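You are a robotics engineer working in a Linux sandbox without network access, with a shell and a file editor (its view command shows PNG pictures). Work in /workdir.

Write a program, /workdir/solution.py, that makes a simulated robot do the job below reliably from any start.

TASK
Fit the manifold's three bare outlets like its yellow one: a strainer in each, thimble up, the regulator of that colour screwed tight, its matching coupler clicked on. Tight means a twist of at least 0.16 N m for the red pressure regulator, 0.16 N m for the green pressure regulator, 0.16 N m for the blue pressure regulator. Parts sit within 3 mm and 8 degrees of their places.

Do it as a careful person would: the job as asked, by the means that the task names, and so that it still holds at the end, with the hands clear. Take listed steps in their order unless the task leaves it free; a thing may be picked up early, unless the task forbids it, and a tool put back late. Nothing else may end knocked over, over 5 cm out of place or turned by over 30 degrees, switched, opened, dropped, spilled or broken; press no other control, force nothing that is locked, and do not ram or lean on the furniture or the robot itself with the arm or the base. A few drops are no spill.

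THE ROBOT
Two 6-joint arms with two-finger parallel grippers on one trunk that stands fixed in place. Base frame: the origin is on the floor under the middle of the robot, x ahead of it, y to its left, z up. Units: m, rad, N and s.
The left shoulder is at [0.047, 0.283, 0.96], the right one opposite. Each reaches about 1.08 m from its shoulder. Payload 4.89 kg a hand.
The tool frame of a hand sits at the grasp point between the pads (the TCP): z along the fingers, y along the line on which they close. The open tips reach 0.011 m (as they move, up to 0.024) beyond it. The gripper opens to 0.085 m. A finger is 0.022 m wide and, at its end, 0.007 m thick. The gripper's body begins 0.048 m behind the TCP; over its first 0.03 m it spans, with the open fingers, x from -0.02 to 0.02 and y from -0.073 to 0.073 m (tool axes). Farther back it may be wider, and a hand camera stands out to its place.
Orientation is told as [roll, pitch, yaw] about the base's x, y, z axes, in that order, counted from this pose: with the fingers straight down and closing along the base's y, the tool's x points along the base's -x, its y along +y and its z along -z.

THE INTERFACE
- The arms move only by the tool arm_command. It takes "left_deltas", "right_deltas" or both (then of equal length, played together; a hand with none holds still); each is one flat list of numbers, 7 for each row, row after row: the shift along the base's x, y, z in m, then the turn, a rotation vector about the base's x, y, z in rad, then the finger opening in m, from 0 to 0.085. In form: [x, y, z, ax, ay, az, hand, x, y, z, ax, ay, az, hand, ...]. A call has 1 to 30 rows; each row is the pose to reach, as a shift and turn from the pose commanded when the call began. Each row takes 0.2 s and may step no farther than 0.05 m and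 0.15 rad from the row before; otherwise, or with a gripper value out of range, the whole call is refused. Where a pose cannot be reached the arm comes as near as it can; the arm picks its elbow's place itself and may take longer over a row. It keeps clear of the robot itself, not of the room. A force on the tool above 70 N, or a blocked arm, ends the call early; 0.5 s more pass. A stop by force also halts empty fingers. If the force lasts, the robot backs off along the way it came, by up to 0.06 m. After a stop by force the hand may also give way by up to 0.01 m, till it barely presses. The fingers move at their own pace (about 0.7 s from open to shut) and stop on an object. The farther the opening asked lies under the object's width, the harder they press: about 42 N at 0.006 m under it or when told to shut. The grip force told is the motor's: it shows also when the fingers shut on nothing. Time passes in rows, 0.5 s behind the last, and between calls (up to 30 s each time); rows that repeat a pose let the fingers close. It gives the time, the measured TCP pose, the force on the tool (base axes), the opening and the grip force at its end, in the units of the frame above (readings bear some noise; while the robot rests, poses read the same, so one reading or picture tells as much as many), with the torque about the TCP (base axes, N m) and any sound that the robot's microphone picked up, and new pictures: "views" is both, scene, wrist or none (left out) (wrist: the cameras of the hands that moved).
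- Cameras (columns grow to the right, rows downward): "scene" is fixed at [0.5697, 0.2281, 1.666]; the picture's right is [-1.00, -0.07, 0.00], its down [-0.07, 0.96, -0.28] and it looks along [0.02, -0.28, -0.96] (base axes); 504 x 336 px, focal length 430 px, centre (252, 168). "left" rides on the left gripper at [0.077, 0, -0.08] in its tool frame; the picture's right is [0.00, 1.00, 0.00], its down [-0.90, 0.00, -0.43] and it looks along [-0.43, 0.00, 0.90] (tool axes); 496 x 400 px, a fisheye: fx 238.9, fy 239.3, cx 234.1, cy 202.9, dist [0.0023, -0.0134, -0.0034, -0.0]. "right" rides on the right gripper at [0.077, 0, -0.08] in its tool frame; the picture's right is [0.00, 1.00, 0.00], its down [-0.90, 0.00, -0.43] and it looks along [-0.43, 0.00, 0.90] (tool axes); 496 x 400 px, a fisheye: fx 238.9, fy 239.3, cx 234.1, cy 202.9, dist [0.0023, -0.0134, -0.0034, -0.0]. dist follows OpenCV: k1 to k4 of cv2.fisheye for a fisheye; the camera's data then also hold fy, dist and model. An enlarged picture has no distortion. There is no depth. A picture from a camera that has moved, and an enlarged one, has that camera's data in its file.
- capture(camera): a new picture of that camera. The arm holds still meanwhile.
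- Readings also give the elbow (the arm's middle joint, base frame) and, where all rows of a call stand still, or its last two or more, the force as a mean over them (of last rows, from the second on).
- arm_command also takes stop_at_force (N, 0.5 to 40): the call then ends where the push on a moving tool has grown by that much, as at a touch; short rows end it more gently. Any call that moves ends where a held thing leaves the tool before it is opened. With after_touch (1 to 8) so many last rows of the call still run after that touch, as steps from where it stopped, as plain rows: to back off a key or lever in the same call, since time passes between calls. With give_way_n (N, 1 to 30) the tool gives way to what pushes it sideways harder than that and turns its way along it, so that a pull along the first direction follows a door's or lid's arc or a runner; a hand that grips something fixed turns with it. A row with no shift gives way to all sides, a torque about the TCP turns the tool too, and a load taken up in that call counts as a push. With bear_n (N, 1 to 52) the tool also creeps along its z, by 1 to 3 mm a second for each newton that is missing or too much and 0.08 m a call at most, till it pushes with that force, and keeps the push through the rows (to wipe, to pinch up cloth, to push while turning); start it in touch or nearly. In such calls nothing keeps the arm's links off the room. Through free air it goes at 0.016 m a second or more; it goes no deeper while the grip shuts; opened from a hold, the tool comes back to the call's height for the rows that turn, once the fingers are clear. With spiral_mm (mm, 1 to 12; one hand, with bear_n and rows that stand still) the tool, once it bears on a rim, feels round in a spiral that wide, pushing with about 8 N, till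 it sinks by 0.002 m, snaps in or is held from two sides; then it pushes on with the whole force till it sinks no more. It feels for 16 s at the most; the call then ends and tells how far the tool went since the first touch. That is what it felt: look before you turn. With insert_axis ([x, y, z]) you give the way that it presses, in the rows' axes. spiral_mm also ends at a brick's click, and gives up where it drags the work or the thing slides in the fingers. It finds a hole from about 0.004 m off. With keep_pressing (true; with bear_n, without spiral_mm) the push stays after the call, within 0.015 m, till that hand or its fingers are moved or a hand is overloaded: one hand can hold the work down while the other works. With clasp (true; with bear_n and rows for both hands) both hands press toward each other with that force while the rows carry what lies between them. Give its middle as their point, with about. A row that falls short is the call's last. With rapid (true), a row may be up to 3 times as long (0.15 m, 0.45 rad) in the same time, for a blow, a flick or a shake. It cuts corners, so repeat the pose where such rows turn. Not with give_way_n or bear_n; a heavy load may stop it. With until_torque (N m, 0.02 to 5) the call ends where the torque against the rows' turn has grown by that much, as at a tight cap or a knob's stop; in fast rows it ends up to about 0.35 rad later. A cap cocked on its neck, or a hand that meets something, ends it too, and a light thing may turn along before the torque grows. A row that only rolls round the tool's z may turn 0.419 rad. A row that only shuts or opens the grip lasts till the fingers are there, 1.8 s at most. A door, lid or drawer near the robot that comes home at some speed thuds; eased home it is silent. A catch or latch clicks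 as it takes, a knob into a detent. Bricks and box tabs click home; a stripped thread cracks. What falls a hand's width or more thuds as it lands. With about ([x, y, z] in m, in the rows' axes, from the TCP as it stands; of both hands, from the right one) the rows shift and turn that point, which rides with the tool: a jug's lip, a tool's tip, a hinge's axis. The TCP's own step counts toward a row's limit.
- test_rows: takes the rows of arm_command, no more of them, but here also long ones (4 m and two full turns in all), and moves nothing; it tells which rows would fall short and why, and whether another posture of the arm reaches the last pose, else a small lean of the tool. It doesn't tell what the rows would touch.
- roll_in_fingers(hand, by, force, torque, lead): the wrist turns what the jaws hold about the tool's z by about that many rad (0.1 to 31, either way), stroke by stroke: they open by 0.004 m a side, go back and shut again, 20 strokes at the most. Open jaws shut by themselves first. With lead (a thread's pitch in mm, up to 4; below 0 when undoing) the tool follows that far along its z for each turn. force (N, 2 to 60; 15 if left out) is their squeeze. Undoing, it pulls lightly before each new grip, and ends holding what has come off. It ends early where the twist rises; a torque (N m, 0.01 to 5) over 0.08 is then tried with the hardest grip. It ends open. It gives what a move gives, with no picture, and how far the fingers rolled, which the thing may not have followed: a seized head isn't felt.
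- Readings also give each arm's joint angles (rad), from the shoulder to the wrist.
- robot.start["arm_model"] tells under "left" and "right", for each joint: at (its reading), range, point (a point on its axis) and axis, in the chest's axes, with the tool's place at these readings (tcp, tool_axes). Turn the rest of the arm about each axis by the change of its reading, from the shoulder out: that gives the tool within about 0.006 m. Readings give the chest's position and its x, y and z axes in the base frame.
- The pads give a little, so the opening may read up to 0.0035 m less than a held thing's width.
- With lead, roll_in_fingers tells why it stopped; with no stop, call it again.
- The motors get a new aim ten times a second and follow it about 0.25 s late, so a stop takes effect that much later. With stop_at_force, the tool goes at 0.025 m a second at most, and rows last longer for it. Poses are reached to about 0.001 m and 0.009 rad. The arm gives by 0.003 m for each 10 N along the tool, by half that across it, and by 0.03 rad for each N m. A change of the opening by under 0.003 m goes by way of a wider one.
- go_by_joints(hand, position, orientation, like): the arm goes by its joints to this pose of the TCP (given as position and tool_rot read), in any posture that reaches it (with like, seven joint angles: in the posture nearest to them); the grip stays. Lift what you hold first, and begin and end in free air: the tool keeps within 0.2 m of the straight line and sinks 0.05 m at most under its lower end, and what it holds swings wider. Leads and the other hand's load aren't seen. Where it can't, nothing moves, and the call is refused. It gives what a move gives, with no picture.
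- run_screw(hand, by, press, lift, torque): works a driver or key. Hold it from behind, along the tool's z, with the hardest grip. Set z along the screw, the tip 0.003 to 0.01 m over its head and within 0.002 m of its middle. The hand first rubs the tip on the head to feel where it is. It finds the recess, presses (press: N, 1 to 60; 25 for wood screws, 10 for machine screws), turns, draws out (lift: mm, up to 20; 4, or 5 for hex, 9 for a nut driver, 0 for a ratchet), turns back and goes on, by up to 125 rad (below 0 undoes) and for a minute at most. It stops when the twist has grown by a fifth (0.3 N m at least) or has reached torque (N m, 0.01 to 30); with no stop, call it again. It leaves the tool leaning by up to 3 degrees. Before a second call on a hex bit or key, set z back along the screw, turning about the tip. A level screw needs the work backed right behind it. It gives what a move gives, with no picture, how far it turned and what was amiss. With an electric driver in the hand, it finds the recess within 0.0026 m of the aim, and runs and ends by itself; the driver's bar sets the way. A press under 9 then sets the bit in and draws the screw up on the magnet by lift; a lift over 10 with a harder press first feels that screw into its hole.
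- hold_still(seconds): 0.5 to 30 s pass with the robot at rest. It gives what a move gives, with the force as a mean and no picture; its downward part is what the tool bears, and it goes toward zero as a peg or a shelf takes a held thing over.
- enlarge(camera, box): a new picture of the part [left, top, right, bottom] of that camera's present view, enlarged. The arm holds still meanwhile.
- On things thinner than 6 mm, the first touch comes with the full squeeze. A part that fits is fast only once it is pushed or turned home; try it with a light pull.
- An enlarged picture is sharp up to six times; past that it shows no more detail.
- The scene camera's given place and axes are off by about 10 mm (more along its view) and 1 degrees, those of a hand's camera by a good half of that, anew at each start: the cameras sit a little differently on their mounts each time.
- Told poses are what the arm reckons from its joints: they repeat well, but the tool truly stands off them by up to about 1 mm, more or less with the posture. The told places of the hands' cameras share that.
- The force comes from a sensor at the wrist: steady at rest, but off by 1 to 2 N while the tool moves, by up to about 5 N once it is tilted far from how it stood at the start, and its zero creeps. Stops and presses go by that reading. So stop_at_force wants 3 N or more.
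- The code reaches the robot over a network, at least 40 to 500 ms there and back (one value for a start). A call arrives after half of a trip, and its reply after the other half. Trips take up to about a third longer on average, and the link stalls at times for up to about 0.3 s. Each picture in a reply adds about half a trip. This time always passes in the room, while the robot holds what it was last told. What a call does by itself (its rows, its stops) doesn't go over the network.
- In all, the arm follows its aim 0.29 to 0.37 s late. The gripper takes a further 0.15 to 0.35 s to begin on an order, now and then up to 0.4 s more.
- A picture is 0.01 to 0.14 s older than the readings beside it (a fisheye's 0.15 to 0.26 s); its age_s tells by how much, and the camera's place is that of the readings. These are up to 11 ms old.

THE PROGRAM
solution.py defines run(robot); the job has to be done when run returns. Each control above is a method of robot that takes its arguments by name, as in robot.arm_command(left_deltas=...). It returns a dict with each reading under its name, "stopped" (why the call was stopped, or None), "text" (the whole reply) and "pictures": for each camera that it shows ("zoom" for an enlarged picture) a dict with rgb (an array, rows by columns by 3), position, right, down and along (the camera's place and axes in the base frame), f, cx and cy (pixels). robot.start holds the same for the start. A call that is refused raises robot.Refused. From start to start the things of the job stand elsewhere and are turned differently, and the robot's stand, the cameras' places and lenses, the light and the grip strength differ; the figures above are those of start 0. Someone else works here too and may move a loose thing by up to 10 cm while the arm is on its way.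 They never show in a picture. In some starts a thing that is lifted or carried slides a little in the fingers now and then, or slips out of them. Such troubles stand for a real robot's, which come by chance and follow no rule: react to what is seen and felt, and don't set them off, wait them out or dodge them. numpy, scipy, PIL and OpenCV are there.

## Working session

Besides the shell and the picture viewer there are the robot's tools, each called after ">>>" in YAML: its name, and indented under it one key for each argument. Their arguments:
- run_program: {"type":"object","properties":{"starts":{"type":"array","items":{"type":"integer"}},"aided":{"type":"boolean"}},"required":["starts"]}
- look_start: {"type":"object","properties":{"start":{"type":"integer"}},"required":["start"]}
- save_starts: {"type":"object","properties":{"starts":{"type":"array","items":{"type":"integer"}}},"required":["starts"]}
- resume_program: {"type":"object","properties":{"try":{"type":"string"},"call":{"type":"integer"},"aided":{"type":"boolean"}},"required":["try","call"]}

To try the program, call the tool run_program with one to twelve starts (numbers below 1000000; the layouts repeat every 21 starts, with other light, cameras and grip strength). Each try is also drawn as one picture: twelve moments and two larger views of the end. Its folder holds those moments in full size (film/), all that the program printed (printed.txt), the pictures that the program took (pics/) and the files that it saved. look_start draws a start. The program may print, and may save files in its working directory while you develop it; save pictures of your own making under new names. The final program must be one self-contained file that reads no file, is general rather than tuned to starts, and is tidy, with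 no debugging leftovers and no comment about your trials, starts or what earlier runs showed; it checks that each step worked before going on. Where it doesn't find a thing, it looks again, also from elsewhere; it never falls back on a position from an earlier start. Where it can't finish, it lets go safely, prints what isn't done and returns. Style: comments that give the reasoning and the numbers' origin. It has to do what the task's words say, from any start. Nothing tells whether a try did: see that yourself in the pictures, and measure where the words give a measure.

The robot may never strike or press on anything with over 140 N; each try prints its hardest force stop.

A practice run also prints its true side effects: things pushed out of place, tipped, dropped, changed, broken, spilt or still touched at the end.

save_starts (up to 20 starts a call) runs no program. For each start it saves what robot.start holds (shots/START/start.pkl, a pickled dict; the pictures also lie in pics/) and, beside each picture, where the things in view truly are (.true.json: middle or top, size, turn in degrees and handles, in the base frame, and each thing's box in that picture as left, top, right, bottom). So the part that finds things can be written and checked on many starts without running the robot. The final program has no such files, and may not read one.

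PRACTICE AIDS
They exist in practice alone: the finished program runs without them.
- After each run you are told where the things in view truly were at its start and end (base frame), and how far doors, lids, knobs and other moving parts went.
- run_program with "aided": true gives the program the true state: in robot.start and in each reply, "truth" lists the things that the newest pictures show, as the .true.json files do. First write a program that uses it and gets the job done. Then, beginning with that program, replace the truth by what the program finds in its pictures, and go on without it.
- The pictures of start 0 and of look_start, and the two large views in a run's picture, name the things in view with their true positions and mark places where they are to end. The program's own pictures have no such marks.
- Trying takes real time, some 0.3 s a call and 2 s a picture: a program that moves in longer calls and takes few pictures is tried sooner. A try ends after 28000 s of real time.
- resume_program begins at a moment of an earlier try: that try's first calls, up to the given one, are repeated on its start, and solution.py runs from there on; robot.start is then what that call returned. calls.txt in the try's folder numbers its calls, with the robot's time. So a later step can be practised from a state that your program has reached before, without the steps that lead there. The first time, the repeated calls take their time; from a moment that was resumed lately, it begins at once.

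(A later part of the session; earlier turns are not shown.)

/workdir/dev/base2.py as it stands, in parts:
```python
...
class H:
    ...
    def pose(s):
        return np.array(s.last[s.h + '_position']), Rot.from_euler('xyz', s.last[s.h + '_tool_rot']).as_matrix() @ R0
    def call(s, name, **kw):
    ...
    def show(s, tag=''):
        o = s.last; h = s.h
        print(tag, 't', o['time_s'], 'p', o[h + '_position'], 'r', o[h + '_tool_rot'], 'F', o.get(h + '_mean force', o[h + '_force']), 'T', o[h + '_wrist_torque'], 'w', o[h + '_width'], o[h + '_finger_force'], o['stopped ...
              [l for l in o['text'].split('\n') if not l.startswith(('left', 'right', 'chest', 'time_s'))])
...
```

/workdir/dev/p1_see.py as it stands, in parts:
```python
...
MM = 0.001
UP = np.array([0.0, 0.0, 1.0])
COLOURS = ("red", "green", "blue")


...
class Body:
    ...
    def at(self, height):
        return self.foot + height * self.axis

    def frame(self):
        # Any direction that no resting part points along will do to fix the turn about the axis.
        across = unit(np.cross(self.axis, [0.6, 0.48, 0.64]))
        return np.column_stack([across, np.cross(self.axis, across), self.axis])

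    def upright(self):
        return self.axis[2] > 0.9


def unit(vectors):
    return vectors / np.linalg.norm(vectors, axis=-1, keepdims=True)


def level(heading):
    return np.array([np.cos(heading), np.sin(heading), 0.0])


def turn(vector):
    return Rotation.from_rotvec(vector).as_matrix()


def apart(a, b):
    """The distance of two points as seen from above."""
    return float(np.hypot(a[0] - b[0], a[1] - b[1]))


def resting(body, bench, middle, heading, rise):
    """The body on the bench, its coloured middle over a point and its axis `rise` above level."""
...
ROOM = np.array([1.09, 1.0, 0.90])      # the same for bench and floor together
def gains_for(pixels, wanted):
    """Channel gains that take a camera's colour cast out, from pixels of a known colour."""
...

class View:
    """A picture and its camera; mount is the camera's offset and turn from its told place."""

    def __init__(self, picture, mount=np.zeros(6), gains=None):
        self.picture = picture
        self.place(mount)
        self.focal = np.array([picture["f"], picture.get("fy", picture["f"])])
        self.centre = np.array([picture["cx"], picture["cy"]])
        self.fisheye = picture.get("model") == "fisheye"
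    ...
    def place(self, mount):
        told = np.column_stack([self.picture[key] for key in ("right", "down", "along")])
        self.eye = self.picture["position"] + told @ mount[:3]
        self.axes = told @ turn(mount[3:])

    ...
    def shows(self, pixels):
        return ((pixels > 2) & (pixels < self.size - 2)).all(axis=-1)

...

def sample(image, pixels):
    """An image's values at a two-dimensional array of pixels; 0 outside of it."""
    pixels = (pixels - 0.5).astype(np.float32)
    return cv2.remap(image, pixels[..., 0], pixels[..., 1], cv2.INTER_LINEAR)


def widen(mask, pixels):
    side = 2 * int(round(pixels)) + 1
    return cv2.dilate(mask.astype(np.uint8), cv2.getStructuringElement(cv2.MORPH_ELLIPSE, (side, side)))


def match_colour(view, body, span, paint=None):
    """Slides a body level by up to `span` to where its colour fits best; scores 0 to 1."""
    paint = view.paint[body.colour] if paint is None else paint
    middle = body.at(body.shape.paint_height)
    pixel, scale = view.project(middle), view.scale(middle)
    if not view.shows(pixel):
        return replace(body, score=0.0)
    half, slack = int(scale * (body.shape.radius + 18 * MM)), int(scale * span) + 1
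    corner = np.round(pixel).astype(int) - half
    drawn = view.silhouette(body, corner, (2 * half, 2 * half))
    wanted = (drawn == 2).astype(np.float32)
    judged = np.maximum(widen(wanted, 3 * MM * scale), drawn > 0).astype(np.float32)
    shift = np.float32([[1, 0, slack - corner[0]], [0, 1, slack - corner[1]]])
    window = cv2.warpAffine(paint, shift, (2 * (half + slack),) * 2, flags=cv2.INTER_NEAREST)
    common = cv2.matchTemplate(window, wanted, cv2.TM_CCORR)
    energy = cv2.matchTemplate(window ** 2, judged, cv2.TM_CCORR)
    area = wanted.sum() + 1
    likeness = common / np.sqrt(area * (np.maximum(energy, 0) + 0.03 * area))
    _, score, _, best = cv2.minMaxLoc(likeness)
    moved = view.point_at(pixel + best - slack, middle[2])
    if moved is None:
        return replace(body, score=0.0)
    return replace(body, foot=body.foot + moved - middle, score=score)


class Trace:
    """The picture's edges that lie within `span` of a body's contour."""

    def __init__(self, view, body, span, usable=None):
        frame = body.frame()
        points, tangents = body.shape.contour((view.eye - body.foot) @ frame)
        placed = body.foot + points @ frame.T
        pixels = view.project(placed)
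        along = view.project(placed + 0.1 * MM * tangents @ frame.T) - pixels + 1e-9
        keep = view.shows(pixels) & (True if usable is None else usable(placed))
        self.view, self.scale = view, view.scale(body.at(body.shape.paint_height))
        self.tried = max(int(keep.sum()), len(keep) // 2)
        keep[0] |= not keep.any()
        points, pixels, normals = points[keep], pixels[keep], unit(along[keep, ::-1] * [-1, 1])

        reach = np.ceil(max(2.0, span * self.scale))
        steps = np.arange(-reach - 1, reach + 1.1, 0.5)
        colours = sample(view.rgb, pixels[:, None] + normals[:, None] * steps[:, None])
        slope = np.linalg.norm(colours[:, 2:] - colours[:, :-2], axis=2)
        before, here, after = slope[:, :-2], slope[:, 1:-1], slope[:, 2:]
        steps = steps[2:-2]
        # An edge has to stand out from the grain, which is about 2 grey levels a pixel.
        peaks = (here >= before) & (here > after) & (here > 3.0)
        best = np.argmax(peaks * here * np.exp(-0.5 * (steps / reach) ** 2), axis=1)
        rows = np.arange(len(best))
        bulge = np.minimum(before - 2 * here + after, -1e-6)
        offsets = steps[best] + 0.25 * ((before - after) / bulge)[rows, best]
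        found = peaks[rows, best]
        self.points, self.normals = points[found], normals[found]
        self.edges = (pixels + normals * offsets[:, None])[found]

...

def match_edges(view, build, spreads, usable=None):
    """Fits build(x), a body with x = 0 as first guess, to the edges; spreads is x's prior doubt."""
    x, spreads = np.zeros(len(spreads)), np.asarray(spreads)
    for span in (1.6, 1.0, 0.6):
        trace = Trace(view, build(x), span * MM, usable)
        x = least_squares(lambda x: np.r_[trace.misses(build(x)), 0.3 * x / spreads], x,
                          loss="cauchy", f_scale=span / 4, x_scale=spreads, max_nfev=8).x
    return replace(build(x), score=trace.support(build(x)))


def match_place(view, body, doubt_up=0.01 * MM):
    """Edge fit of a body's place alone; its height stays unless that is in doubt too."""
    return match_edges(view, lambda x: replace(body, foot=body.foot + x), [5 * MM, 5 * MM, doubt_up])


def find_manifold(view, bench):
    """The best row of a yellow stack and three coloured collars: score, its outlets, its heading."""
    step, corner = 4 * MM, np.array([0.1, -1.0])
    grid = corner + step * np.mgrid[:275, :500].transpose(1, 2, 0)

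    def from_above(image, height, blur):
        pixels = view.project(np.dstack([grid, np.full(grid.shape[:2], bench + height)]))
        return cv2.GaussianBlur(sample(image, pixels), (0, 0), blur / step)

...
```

```bash
cd /workdir; cut -c1-280 runs/010_start0/printed.txt | head -40; cut -c1-280 runs/011_start0/printed.txt | tail -25; grep -h -A3 '"measuring jug"' shots/10/pics/*.true.json | python3 -c "
import sys,json
for l in sys.stdin.read().replace('}{','}\n{').split('\n'):
    if l.strip().startswith('{'):
        for t in json.loads(l)['things']:
            if 'jug' in t['name'] or 'batt' in t['name']: print(t)"
```

```text
Traceback (most recent call last):
  File "solution.py", line 71, in run
    b.move([O[0], O[1], 0.92], R0); b.zoom('seated', O + [0, 0, 0.02], 0.045)
                                    ~~~~~~^^^^^^^^^^^^^^^^^^^^^^^^^^^^^^^^^^^
  File "solution.py", line 41, in zoom
    p, R = s.pose(); pic = dict(s.r.start['pictures'][s.h])
                                ~~~~~~~~~~~~~~~~~~~~~^^^^^
KeyError: 'right'
ins t 294.8 p [0.7744, -0.0449, 0.854] r [-0.005, -0.002, 0.004] F [-3.09, -1.68, 15.3] T [0.05, 0.02, 0.0] w 0.0271 41.6 None []
ins t 296.2 p [0.7743, -0.0451, 0.85] r [-0.005, 0.0, 0.004] F [-2.89, -1.39, 13.21] T [0.0, 0.03, 0.0] w 0.0271 41.3 None ['heard: snap']
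ins t 297.6 p [0.7743, -0.0451, 0.85] r [-0.005, 0.0, 0.004] F [-3.58, -1.68, 16.42] T [0.04, 0.06, 0.01] w 0.0271 41.4 None []
ins t 298.9 p [0.7743, -0.0451, 0.8499] r [-0.003, -0.002, 0.004] F [-4.64, -2.12, 20.05] T [0.01, 0.04, -0.01] w 0.0271 41.4 None []
ins t 300.3 p [0.7743, -0.0451, 0.8499] r [-0.003, -0.002, 0.004] F [-5.62, -2.68, 23.7] T [0.01, 0.06, 0.01] w 0.0271 41.9 None []
ins t 301.7 p [0.7743, -0.0451, 0.8499] r [-0.003, -0.002, 0.004] F [-6.73, -3.16, 27.18] T [0.04, 0.11, 0.0] w 0.0271 42.0 None []
ins t 303.1 p [0.7743, -0.0451, 0.8499] r [-0.003, -0.003, 0.004] F [-8.16, -3.79, 31.04] T [0.0, 0.03, -0.02] w 0.0271 41.6 None []
ins t 304.4 p [0.7743, -0.0451, 0.8497] r [-0.004, -0.005, 0.002] F [-8.96, -4.48, 34.52] T [0.04, 0.05, -0.06] w 0.0271 41.3 None []
ins t 305.8 p [0.7743, -0.0452, 0.8492] r [-0.003, -0.007, 0.0] F [-9.04, -4.61, 36.1] T [0.01, 0.11, -0.09] w 0.0271 41.8 None []
ins t 307.1 p [0.7747, -0.0453, 0.848] r [-0.003, -0.007, 0.0] F [-8.05, -3.84, 37.66] T [-0.11, 0.18, -0.09] w 0.0271 42.0 None []
ins t 308.5 p [0.775, -0.0451, 0.8468] r [-0.003, -0.007, 0.0] F [-8.68, -4.01, 39.43] T [-0.1, 0.14, -0.1] w 0.0271 41.7 None []
truth green hose coupler [0.775, -0.046, 0.846] 43.0 0
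pull t 310.4 p [0.775, -0.0451, 0.8468] r [-0.003, -0.009, 0.002] F [-5.11, -2.86, 35.87] T [-0.09, 0.13, -0.08] w 0.0271 42.0 None []
pull t 311.7 p [0.775, -0.0451, 0.8468] r [-0.003, -0.009, 0.002] F [-4.13, -2.47, 32.1] T [-0.12, 0.14, -0.05] w 0.0271 41.9 None []
pull t 313.1 p [0.775, -0.0451, 0.8468] r [-0.003, -0.009, 0.002] F [-3.3, -2.18, 28.58] T [-0.01, 0.04, -0.04] w 0.0271 41.6 None []
pull t 314.4 p [0.775, -0.0451, 0.8468] r [-0.003, -0.009, 0.002] F [-2.45, -1.8, 24.9] T [-0.02, -0.02, -0.03] w 0.0271 42.0 None []
pull t 315.8 p [0.775, -0.0451, 0.8468] r [-0.003, -0.007, 0.002] F [-1.76, -1.49, 20.94] T [-0.03, -0.06, -0.01] w 0.0271 42.3 None []
pull t 317.2 p [0.775, -0.0451, 0.8468] r [-0.003, -0.007, 0.003] F [-0.95, -1.31, 17.42] T [0.05, -0.06, -0.01] w 0.0271 41.5 None []
pull t 318.6 p [0.775, -0.0451, 0.8468] r [-0.003, -0.007, 0.003] F [-0.13, -0.76, 13.54] T [0.02, -0.12, 0.0] w 0.0271 41.7 None []
pull t 319.9 p [0.775, -0.0451, 0.8468] r [-0.003, -0.006, 0.004] F [0.8, -0.08, 9.65] T [0.01, -0.19, -0.01] w 0.0271 42.3 None []
pull t 321.3 p [0.775, -0.0451, 0.8468] r [-0.003, -0.004, 0.004] F [-1.72, -0.5, 6.3] T [0.02, -0.12, 0.01] w 0.0271 42.0 None []
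pull t 322.7 p [0.7749, -0.0452, 0.8469] r [-0.003, -0.006, 0.004] F [2.25, 0.94, 2.53] T [-0.02, -0.19, 0.01] w 0.0271 42.4 None []
pull t 324.0 p [0.7751, -0.0451, 0.8469] r [-0.003, -0.002, 0.003] F [-0.1, 0.4, -1.12] T [-0.03, -0.21, 0.0] w 0.0271 42.0 None []
pull t 325.4 p [0.7749, -0.0452, 0.8469] r [-0.003, -0.002, 0.003] F [3.43, 1.65, -6.07] T [-0.1, -0.23, 0.0] w 0.0271 41.4 None []
truth green hose coupler [0.775, -0.046, 0.846] 43.0 0
{'name': 'measuring jug', 'centre': [0.98, -0.33, 0.792], 'size': [0.173, 0.12, 0.145], 'yaw': 70.0, 'tilt': 0, 'foot_top_z': [0.72, 0.865], 'handles': [[1.007, -0.254, 0.8]], 'box': [7, 261, 83, 342]}
{'name': 'sealed battery No. 2', 'centre': [0.91, -0.18, 0.77], 'size': [0.151, 0.065, 0.1], 'yaw': -93.0, 'tilt': 0, 'foot_top_z': [0.72, 0.82], 'box': [43, 257, 112, 313]}
{'name': 'measuring jug', 'centre': [0.98, -0.33, 0.792], 'size': [0.173, 0.12, 0.145], 'yaw': 70.0, 'tilt': 0, 'foot_top_z': [0.72, 0.865], 'handles': [[1.007, -0.254, 0.8]], 'box': [233, 265, 322, 354]}
{'name': 'sealed battery No. 2', 'centre': [0.91, -0.18, 0.77], 'size': [0.151, 0.065, 0.1], 'yaw': -93.0, 'tilt': 0, 'foot_top_z': [0.72, 0.82], 'box': [302, 241, 392, 303]}
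{'name': 'measuring jug', 'centre': [0.98, -0.33, 0.792], 'size': [0.173, 0.12, 0.145], 'yaw': 70.0, 'tilt': 0, 'foot_top_z': [0.72, 0.865], 'handles': [[1.007, -0.254, 0.8]], 'box': [268, 2, 343, 75]}
{'name': 'sealed battery No. 2', 'centre': [0.91, -0.18, 0.77], 'size': [0.151, 0.065, 0.1], 'yaw': -93.0, 'tilt': 0, 'foot_top_z': [0.72, 0.82], 'box': [219, 58, 288, 113]}
```

```bash
cd /workdir/dev; python3 - <<'E'
s=open('p1_see.py').read()

s=s.replace('''    def upright(self):
        return self.axis[2] > 0.9
''','''    def upright(self):
        return self.axis[2] > 0.9

    def kind(self):
        return self.shape, self.colour

    def rings(self):
        """Points round the body, one ring for each corner of its section."""
        radii, heights = self.shape.section.T[:, :, None, None]
        return self.foot + radii * (CIRCLE @ self.frame().T) + heights * self.axis

    def slices(self):
        """The body as convex pieces, each given by its corner points."""
        rings = self.rings()
        return [rings[i:i + 2].reshape(-1, 3) for i in self.shape.walls]

    def columns(self):
        """Upright columns (x, y, radius, top) that hold the body between them."""
        radii, heights = self.shape.section.T
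        centres = self.foot + heights[:, None] * self.axis
        return np.column_stack([centres[:, :2], radii, centres[:, 2] + radii * np.hypot(*self.axis[:2])])
''')
s=s.replace('''COLOURS = ("red", "green", "blue")
''','''CIRCLE = np.array([[np.cos(a), np.sin(a), 0.0] for a in np.arange(32) * np.pi / 16])
COLOURS = ("red", "green", "blue")
''')
a=s.index('class View:'); b=s.index('def sample(')
s=s[:a]+'''class Camera:
    """The camera of a picture; mount is its offset and turn from the place that is told."""

    def __init__(self, picture, mount=np.zeros(6)):
        self.picture = picture
        self.focal = np.array([picture["f"], picture.get("fy", picture["f"])])
        self.centre = np.array([picture["cx"], picture["cy"]])
        self.fisheye = picture.get("model") == "fisheye"
        self.size = np.array(picture["rgb"].shape[1::-1])
        self.place(mount)

    def place(self, mount):
        told = np.column_stack([self.picture[key] for key in ("right", "down", "along")])
        self.eye = self.picture["position"] + told @ mount[:3]
        self.axes = told @ turn(mount[3:])

    def bend(self, angle):
        return angle * np.polyval([*self.picture["dist"][::-1], 1.0], angle ** 2)

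    def project(self, points):
        local = (points - self.eye) @ self.axes
        if self.fisheye:
            off = np.maximum(np.hypot(local[..., 0], local[..., 1]), 1e-9)
            stretch = self.bend(np.minimum(np.arctan2(off, local[..., 2]), 1.6)) / off
        else:
            stretch = 1 / np.maximum(local[..., 2], 1e-3)
        return self.centre + self.focal * local[..., :2] * stretch[..., None]

    def point_at(self, pixel, height):
        """Where a pixel's ray meets a level plane; None if it runs too flat to tell."""
        plane = (np.asarray(pixel) - self.centre) / self.focal
        if self.fisheye:
            angles = np.linspace(0, 1.5, 150)
            bent = max(np.hypot(*plane), 1e-9)
            plane = plane / bent * np.tan(np.interp(bent, self.bend(angles), angles))
        ray = unit(self.axes @ [*plane, 1.0])
        return self.eye + ray * (height - self.eye[2]) / ray[2] if ray[2] < -0.3 else None

    def scale(self, point):
        """Pixels to the metre at a point."""
        side = unit(np.cross(point - self.eye, self.axes[:, 1]))
        return np.linalg.norm(self.project(point + side * MM) - self.project(point)) / MM

    def draw(self, canvas, points, value, corner=0):
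        """Fills the outline of a convex solid on a canvas that begins at a corner pixel."""
        pixels = np.clip(self.project(points), -2e4, 2e4) - corner - 0.5
        hull = cv2.convexHull(np.round(pixels * 8).astype(np.int32))
        cv2.fillConvexPoly(canvas, hull, value, shift=3)


class View(Camera):
    """A picture with its colours set right, its paints from 0 to 1 and a mask of what is in view."""

    def __init__(self, picture, mount=np.zeros(6), gains=None):
        super().__init__(picture, mount)
        gains = gains_for(picture["rgb"], ROOM) if gains is None else gains
        self.rgb = cv2.GaussianBlur((picture["rgb"] * gains).astype(np.float32), (0, 0), 0.8)
        self.clear = np.zeros(self.rgb.shape[:2], np.float32)
        self.clear[2:-2, 2:-2] = 1
        r, g, b = cv2.split(self.rgb + 6)       # the 6 keeps the grain of black from counting

        def excess(high, low, start, full):
            return np.clip(((high - low) / (high + low) - start) / (full - start), 0, 1)

        # Each ramp starts past what wood and grey reach and ends at the paint in shadow.
        self.paint = {"red": excess(r, g, 0.13, 0.24),
                      "green": excess(g, np.maximum(r, b), 0.015, 0.09),
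                      "blue": excess(b, r, 0.07, 0.19),
                      "yellow": excess(g, b, 0.19, 0.32) * (1 - excess(r, g, 0.16, 0.24)) * (r > g)}

    def cover(self, solids, margin=1):
        """Masks convex solids, and a margin of pixels round them, as hiding the view."""
        canvas = np.zeros(self.clear.shape, np.uint8)
        for points in solids:
            self.draw(canvas, points, 1)
        self.clear[widen(canvas, margin) > 0] = 0

    def share_seen(self, body):
        """How much of a body's length is in clear view."""
        heights = np.linspace(0, body.shape.height, 12)[None, :, None]
        return sample(self.clear, self.project(body.at(heights))).mean()

    def silhouette(self, body, corner, side):
        """A window of the picture with 1 where the body shows and 2 where its colour does."""
        canvas = np.zeros((side, side), np.uint8)
        eye_height = (self.eye - body.foot) @ body.axis
        farness = [abs(body.shape.section[i:i + 2, 1].mean() - eye_height) for i in body.shape.walls]
        slices = body.slices()
        for n in np.argsort(farness)[::-1]:
            self.draw(canvas, slices[n], 1 + ("c" in body.shape.marks[body.shape.walls[n]]), corner)
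        return canvas


'''+s[b:]
a=s.index('def match_colour('); b=s.index('class Trace:')
s=s[:a]+'''def match_colour(view, body, span):
    """Slides a body level by up to `span` to where its colour fits best; scores 0 to 1."""
    middle = body.at(body.shape.paint_height)
    pixel, scale = view.project(middle), view.scale(middle)
    if (np.abs(pixel - view.size / 2) > view.size / 2).any():
        return replace(body, score=0.0)
    half, slack = int(scale * (body.shape.radius + 18 * MM)), int(scale * span) + 1
    corner = np.round(pixel).astype(int) - half
    drawn = view.silhouette(body, corner, 2 * half)
    wanted = (drawn == 2).astype(np.float32)
    # The colour must be missing on the body's other faces and on a band round the painted one.
    judged = np.maximum(widen(wanted, 3 * MM * scale), drawn > 0).astype(np.float32)
    shift = np.float32([[1, 0, slack - corner[0]], [0, 1, slack - corner[1]]])

    def overlap(image, template):
        window = cv2.warpAffine(image, shift, (2 * (half + slack),) * 2, flags=cv2.INTER_NEAREST)
        return np.maximum(cv2.matchTemplate(window, template, cv2.TM_CCORR), 0)

    paint, area = view.paint[body.colour] * view.clear, wanted.sum() + 1
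    shown = np.maximum(overlap(view.clear, wanted), 0.6 * area)
    likeness = overlap(paint, wanted) / np.sqrt(shown * (overlap(paint ** 2, judged) + 0.03 * area))
    _, score, _, best = cv2.minMaxLoc(likeness)
    moved = view.point_at(pixel + best - slack, middle[2])
    if moved is None:
        return replace(body, score=0.0)
    return replace(body, foot=body.foot + moved - middle, score=score)


'''+s[b:]
s=s.replace('def __init__(self, view, body, span, usable=None):','def __init__(self, view, body, span):')
s=s.replace("keep = view.shows(pixels) & (True if usable is None else usable(placed))","keep = sample(view.clear, pixels[None])[0] > 0.9")
s=s.replace("def match_edges(view, build, spreads, usable=None):","def match_edges(view, build, spreads):").replace("span * MM, usable)","span * MM)")
a=s.index('def match_place('); b=s.index('def find_manifold(')
s=s[:a]+'''def match_pose(view, body, rise=0.01 * MM, lean=1e-4):
    """Edge fit of a body whose place is in doubt, and its height and lean by as much as given."""
    middle = body.at(body.shape.paint_height)

    def build(x):
        axis = turn(body.frame()[:, :2] @ x[3:]) @ body.axis
        return replace(body, foot=middle + x[:3] - body.shape.paint_height * axis, axis=axis)

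    return match_edges(view, build, [5 * MM, 5 * MM, rise, lean, lean])


'''+s[b:]
open('p1_see.py','w').write(s)
E
cat > p2_hand.py <<'E'


# -------------------------------------------------------------------- hands

DOWN = np.diag([-1.0, 1.0, -1.0])       # the tool's axes with the fingers straight down
TIPS = 24 * MM                          # how far the tips lie beyond the TCP, up to 40 mm open
HALF_PAD = 11 * MM
ROW_SHIFT, ROW_TURN = 0.04, 0.135       # a little under what a row may step
STIFFNESS = 1.8 / MM                    # N/m that a command past a hard contact presses with

# The arm's sizes, as robot.start["arm_model"] gives them.
PAN_AXIS = np.array([0.06, 0.42, 0.96])
WRIST_ASIDE, WRIST_LINK, TOOL_LENGTH = 0.134, 0.100, 0.242
MOST_STRETCH = 0.802                    # of 0.817, so that the elbow stays bent by 0.38 rad
MOST_ROLL = 2.7                         # the last joint ends at 3.05 rad


class Trouble(Exception):
    """A step went wrong; whoever catches this looks again and tries anew."""


@dataclass(eq=False)
class Pose:
    """A pose of the TCP with the closing line level; tilt leans the wrist to the camera's side."""
    position: np.ndarray
    yaw: float
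    tilt: float = 0.0

    def axes(self):
        return turn(self.yaw * UP) @ turn([0.0, -self.tilt, 0.0]) @ DOWN

    def place(self, points):
        """Points of the tool frame, in the base frame."""
        return self.position + points @ self.axes().T

    def shifted(self, shift):
        return replace(self, position=self.position + shift)

    def at_height(self, height):
        return self.shifted((height - self.position[2]) * UP)

    def path_to(self, goal, stride=ROW_SHIFT):
        shift, spin, lean = goal.position - self.position, goal.yaw - self.yaw, goal.tilt - self.tilt
        count = int(max(np.linalg.norm(shift) / stride, np.hypot(spin, lean) / ROW_TURN)) + 1
        return [Pose(self.position + share * shift, self.yaw + share * spin, self.tilt + share * lean)
                for share in np.arange(1, count + 1) / count]


def hand_blocks(opening):
    """The hand as blocks (x, y, z from and to) in the tool frame, measured in pictures of it."""
    y = opening / 2 / MM
    finger = [(-11, 11, y, y + 7, -14, 24),         # pad
              (-7, 7, y + 7, y + 13, -23, 18),      # its backing
              (-14, 14, y, y + 31, -40, -17),       # knuckle
              (-14, 14, 0, y + 38, -56, -40),       # links
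              (-14, 14, 0, 69, -95, -56)]
    other = [(x0, x1, -y1, -y0, z0, z1) for x0, x1, y0, y1, z0, z1 in finger]
    body = [(-20, 20, -42, 42, -105, -49),          # palm
            (-38, 38, -38, 38, -170, -105),         # motor
            (-55, -30, -16, 16, -125, -85),         # plug
            (30, 65, -15, 15, -125, -95),           # the camera's bracket
            (65, 100, -15, 15, -115, -80),          # camera
            (-60, 60, -60, 60, -300, -170)]         # wrist
    return np.reshape(finger + other, (-1, 3, 2)) * MM, np.reshape(body, (-1, 3, 2)) * MM


@lru_cache
def hand_points(opening):
    """Points all over the hand, closer together than the thinnest obstacle is wide."""
    points = []
    for block in np.vstack(hand_blocks(opening)):
        lines = [np.linspace(low, high, 2 + int((high - low) / (8 * MM))) for low, high in block]
        grid = np.array(list(itertools.product(*lines)))
        points.append(grid[np.isclose(grid[:, :, None], block).any(axis=(1, 2))])
    return np.vstack(points)


class Hand:
    """One arm with its gripper and camera."""

    def __init__(self, robot, side):
        self.robot, self.side, self.reply = robot, side, robot.start
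        self.sign = 1 if side == "left" else -1
        self.base = PAN_AXIS * [1, self.sign, 1]
        self.opening = min(self.read("width"), 0.085)
        self.mount, self.gains = np.zeros(6), None
        self.bias = np.zeros(3)     # what this arm reads beyond the arm that was calibrated first
        self.held = None            # the part in the fingers, in the tool frame
        self.lens = robot.start["pictures"][side]
        self.lens_at = self.position(), self.axes()

    def read(self, name):
        return np.array(self.reply[f"{self.side}_{name}"])

    def position(self):
        return self.read("position") - self.bias

    def axes(self):
        return Rotation.from_euler("xyz", self.read("tool_rot")).as_matrix() @ DOWN

    def force(self):
        return self.read("mean force" if f"{self.side}_mean force" in self.reply else "force")

    def pose(self):
        position, axes = self.position(), self.axes()
        # The yaw counts on from the arm's own heading, as the last joint does.
        heading = self.heading(position)
        yaw = heading + wrapped(np.arctan2(-axes[0, 1], axes[1, 1]) - heading)
        return Pose(position, yaw, np.arctan2(level(yaw) @ axes[:, 2], -axes[2, 2]))

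    def heading(self, wrist):
        """The way that the arm points when its wrist is over a place."""
        x, y, _ = wrist - self.base
        return np.arctan2(y, x) + self.sign * np.arcsin(min(WRIST_ASIDE / np.hypot(x, y), 1))

    def reaches(self, pose):
        along = pose.axes()[:, 2]
        wrist = pose.position - TOOL_LENGTH * along
        heading = self.heading(wrist)
        aside = level(heading + np.pi / 2)
        arm = wrist - self.base + self.sign * WRIST_ASIDE * aside - WRIST_LINK * unit(np.cross(along, aside))
        return np.linalg.norm(arm) < MOST_STRETCH and abs(pose.yaw - heading) < MOST_ROLL

    def vantage(self, point, height, yaw, tilt=0.0):
        """A pose at a height that points the fingers at a point, or the nearest one in reach."""
        pose = Pose(point - (height - point[2]) * np.tan(tilt) * level(yaw), yaw, tilt).at_height(height)
        for _ in range(100):
            if self.reaches(pose):
                return pose
            pose = pose.shifted(0.01 * unit((self.base - pose.position) * [1, 1, 0]))
        raise Trouble("no pose in reach to look from")

    # Motion

    def send(self, rows, **options):
        """One call with rows of shift and turn; tells why it ended early, if it did."""
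        deltas = [float(value) for row in rows for value in (*row, self.opening)]
        try:
            self.reply = self.robot.arm_command(**{f"{self.side}_deltas": deltas}, **options)
        except self.robot.Refused as refusal:
            raise Trouble(f"a move was refused: {refusal}") from refusal
        if self.held is not None and self.read("width") < GRIPS[self.held.shape].width / 2:
            self.held = None
            raise Trouble("the part slipped out of the fingers")
        return self.reply["stopped"]

    def row_to(self, pose):
        spin = Rotation.from_matrix(pose.axes() @ self.axes().T).as_rotvec()
        return np.r_[pose.position - self.position(), spin]

    def follow(self, path, **options):
        # Still rows at the end let the lagging arm come to rest before it is read or looks.
        path = path + path[-1:] * 2
        # A call turns by less than half a turn, so that its rotation vectors are unambiguous.
        for calls in np.array_split(path, len(path) // 24 + 1):
            stopped = self.send([self.row_to(pose) for pose in calls], **options)
            if stopped:
                return stopped
        return None

    def go(self, *goals):
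        """Moves through free air, stopping at each goal so as not to cut its corner."""
        path = [self.pose()]
        for goal in goals:
            path += path[-1:] + path[-1].path_to(goal)
        stopped = self.follow(path[2:])
        if stopped or np.linalg.norm(self.position() - goals[-1].position) > 5 * MM:
            raise Trouble(f"the {self.side} hand did not get there ({stopped})")

    def feel(self, goal, force):
        """Moves slowly and ends at a touch; tells whether there was one."""
        return bool(self.follow(self.pose().path_to(goal, 5 * MM), stop_at_force=force))

    def nudge(self, shift):
        """Shifts the commanded pose; in contact that changes the push instead of the place."""
        self.send([[*shift, 0, 0, 0]] * 3)

    def settle(self, goal):
        """Reaches a pose to a third of a mm: the joints stick, so each try takes a run-up."""
        run_up = np.array([3 * MM, 3 * MM, 4 * MM, 0.015, 0.015, 0.015])
        for _ in range(4):
            row = self.row_to(goal)
            if np.hypot(*row[:2]) < 0.3 * MM and np.linalg.norm(row[3:]) < 0.01:
                break
            self.send([row + run_up] * 2 + [row] * 3)

    def set_fingers(self, opening):
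        self.opening = opening
        self.nudge(np.zeros(3))

    def ease_off(self, at_rest):
        """Takes the push away, which would else drive the hand down as the fingers open."""
        for _ in range(5):
            push = self.force()[2] - at_rest[2]
            if abs(push) < 2:
                break
            self.nudge(np.clip(push / STIFFNESS, -0.01, 0.01) * UP)

    # The part in the fingers

    def hold(self, part):
        axes = self.axes()
        self.held = replace(part, foot=(part.foot - self.position()) @ axes, axis=part.axis @ axes)

    def load(self):
        """The held part, in the base frame."""
        axes = self.axes()
        return replace(self.held, foot=self.position() + axes @ self.held.foot, axis=axes @ self.held.axis)

    def pose_for(self, foot, yaw):
        """The pose that stands the held part upright on a point."""
        pose = Pose(foot, yaw, np.arctan2(-self.held.axis[0], -self.held.axis[2]))
        return pose.shifted(-pose.axes() @ self.held.foot)

    def let_go(self):
        opening, self.held = GRIPS[self.held.shape].opening, None
        self.set_fingers(opening)

    def points(self):
        """Points all over the hand and what it holds, in the tool frame."""
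        if self.held is None:
            return hand_points(self.opening)
        return np.vstack([hand_points(GRIPS[self.held.shape].width), *self.held.rings()])

    # Pictures

    def view(self, picture):
        view = View(dict(picture, position=picture["position"] - self.bias), self.mount, self.gains)
        pose, (fingers, _) = self.pose(), hand_blocks(self.read("width"))
        view.cover(pose.place(np.array(list(itertools.product(*block)))) for block in fingers)
        return view

    def picture(self):
        return self.view(self.robot.capture(camera=self.side)["pictures"][self.side])

    def zoom(self, point, radius):
        """An enlarged picture of what lies within a radius of a point."""
        position, axes = self.lens_at
        carry = self.axes() @ axes.T
        lens = {key: carry @ self.lens[key] for key in ("right", "down", "along")}
        lens["position"] = self.position() + carry @ (self.lens["position"] - position)
        camera = Camera({**self.lens, **lens}, self.mount)
        pixel, half = camera.project(point), radius * camera.scale(point)
        box = np.clip([pixel - half, pixel + half], 0, camera.size)
        if (box[1] - box[0]).min() < half / 2:
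            raise Trouble("the place to look at is out of view")
        reply = self.robot.enlarge(camera=self.side, box=box.ravel().tolist())
        return self.view(reply["pictures"]["zoom"])
E
cat /workdir/runs/008_start0/calls.txt | head -30 | cut -c1-200; ls /workdir/runs/008_start0/pics | head -20; cat /workdir/runs/008_start0/pics/*zoom.json | head -c 900
```

```text
1 1.9 s arm_command
2 4.7 s arm_command
3 6.6 s arm_command
4 6.7 s capture
5 7.8 s arm_command
6 7.9 s capture
7 9.6 s arm_command
8 11.1 s arm_command
9 12.7 s arm_command
10 14.3 s arm_command
11 15.9 s arm_command
12 17.4 s arm_command
13 18.4 s arm_command
14 19.4 s arm_command
15 20.3 s arm_command
16 21.3 s arm_command
17 22.2 s arm_command
18 23.2 s arm_command
19 24.2 s arm_command
20 25.1 s arm_command
21 26.9 s arm_command
22 27.0 s enlarge
23 29.1 s arm_command
24 30.5 s arm_command
25 32.3 s arm_command
26 33.6 s arm_command
27 35.4 s arm_command
28 35.6 s enlarge
29 35.8 s capture
30 38.0 s arm_command
055_right.json
055_right.png
059_zoom.json
059_zoom.png
061_right.json
061_right.png
063_right.json
063_right.png
068_zoom.json
068_zoom.png
076_zoom.json
076_zoom.png
088_zoom.json
088_zoom.png
089_right.json
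089_right.png
098_right.json
098_right.png
{"position": [0.6983, -0.0451, 0.9809], "right": [0.0007, 1.0, -0.0039], "down": [0.9023, 0.001, 0.431], "along": [0.431, -0.0038, -0.9023], "f": 1674.3, "cx": 243.2, "cy": 359.8, "age_s": 0.18}{"position": [0.6164, -0.045, 0.9707], "right": [0.0072, 1.0, 0.0052], "down": [0.9019, -0.0088, 0.4319], "along": [0.4319, 0.0016, -0.9019], "f": 625.4, "cx": 246.9, "cy": 55.8, "age_s": 0.197}{"position": [0.6983, -0.0452, 0.9145], "right": [0.0009, 1.0, 0.0003], "down": [0.9037, -0.0008, 0.4281], "along": [0.4281, -0.0001, -0.9037], "f": 720.8, "cx": 249.2, "cy": 93.8, "age_s": 0.19}{"position": [0.6982, -0.0455, 0.9056], "right": [0.0009, 1.0, 0.0018], "down": [0.904, -0.0016, 0.4276], "along": [0.4276, 0.0012, -0.904], "f": 658.9, "cx": 247.4, "cy": 66.5, "age_s": 0.193}
```

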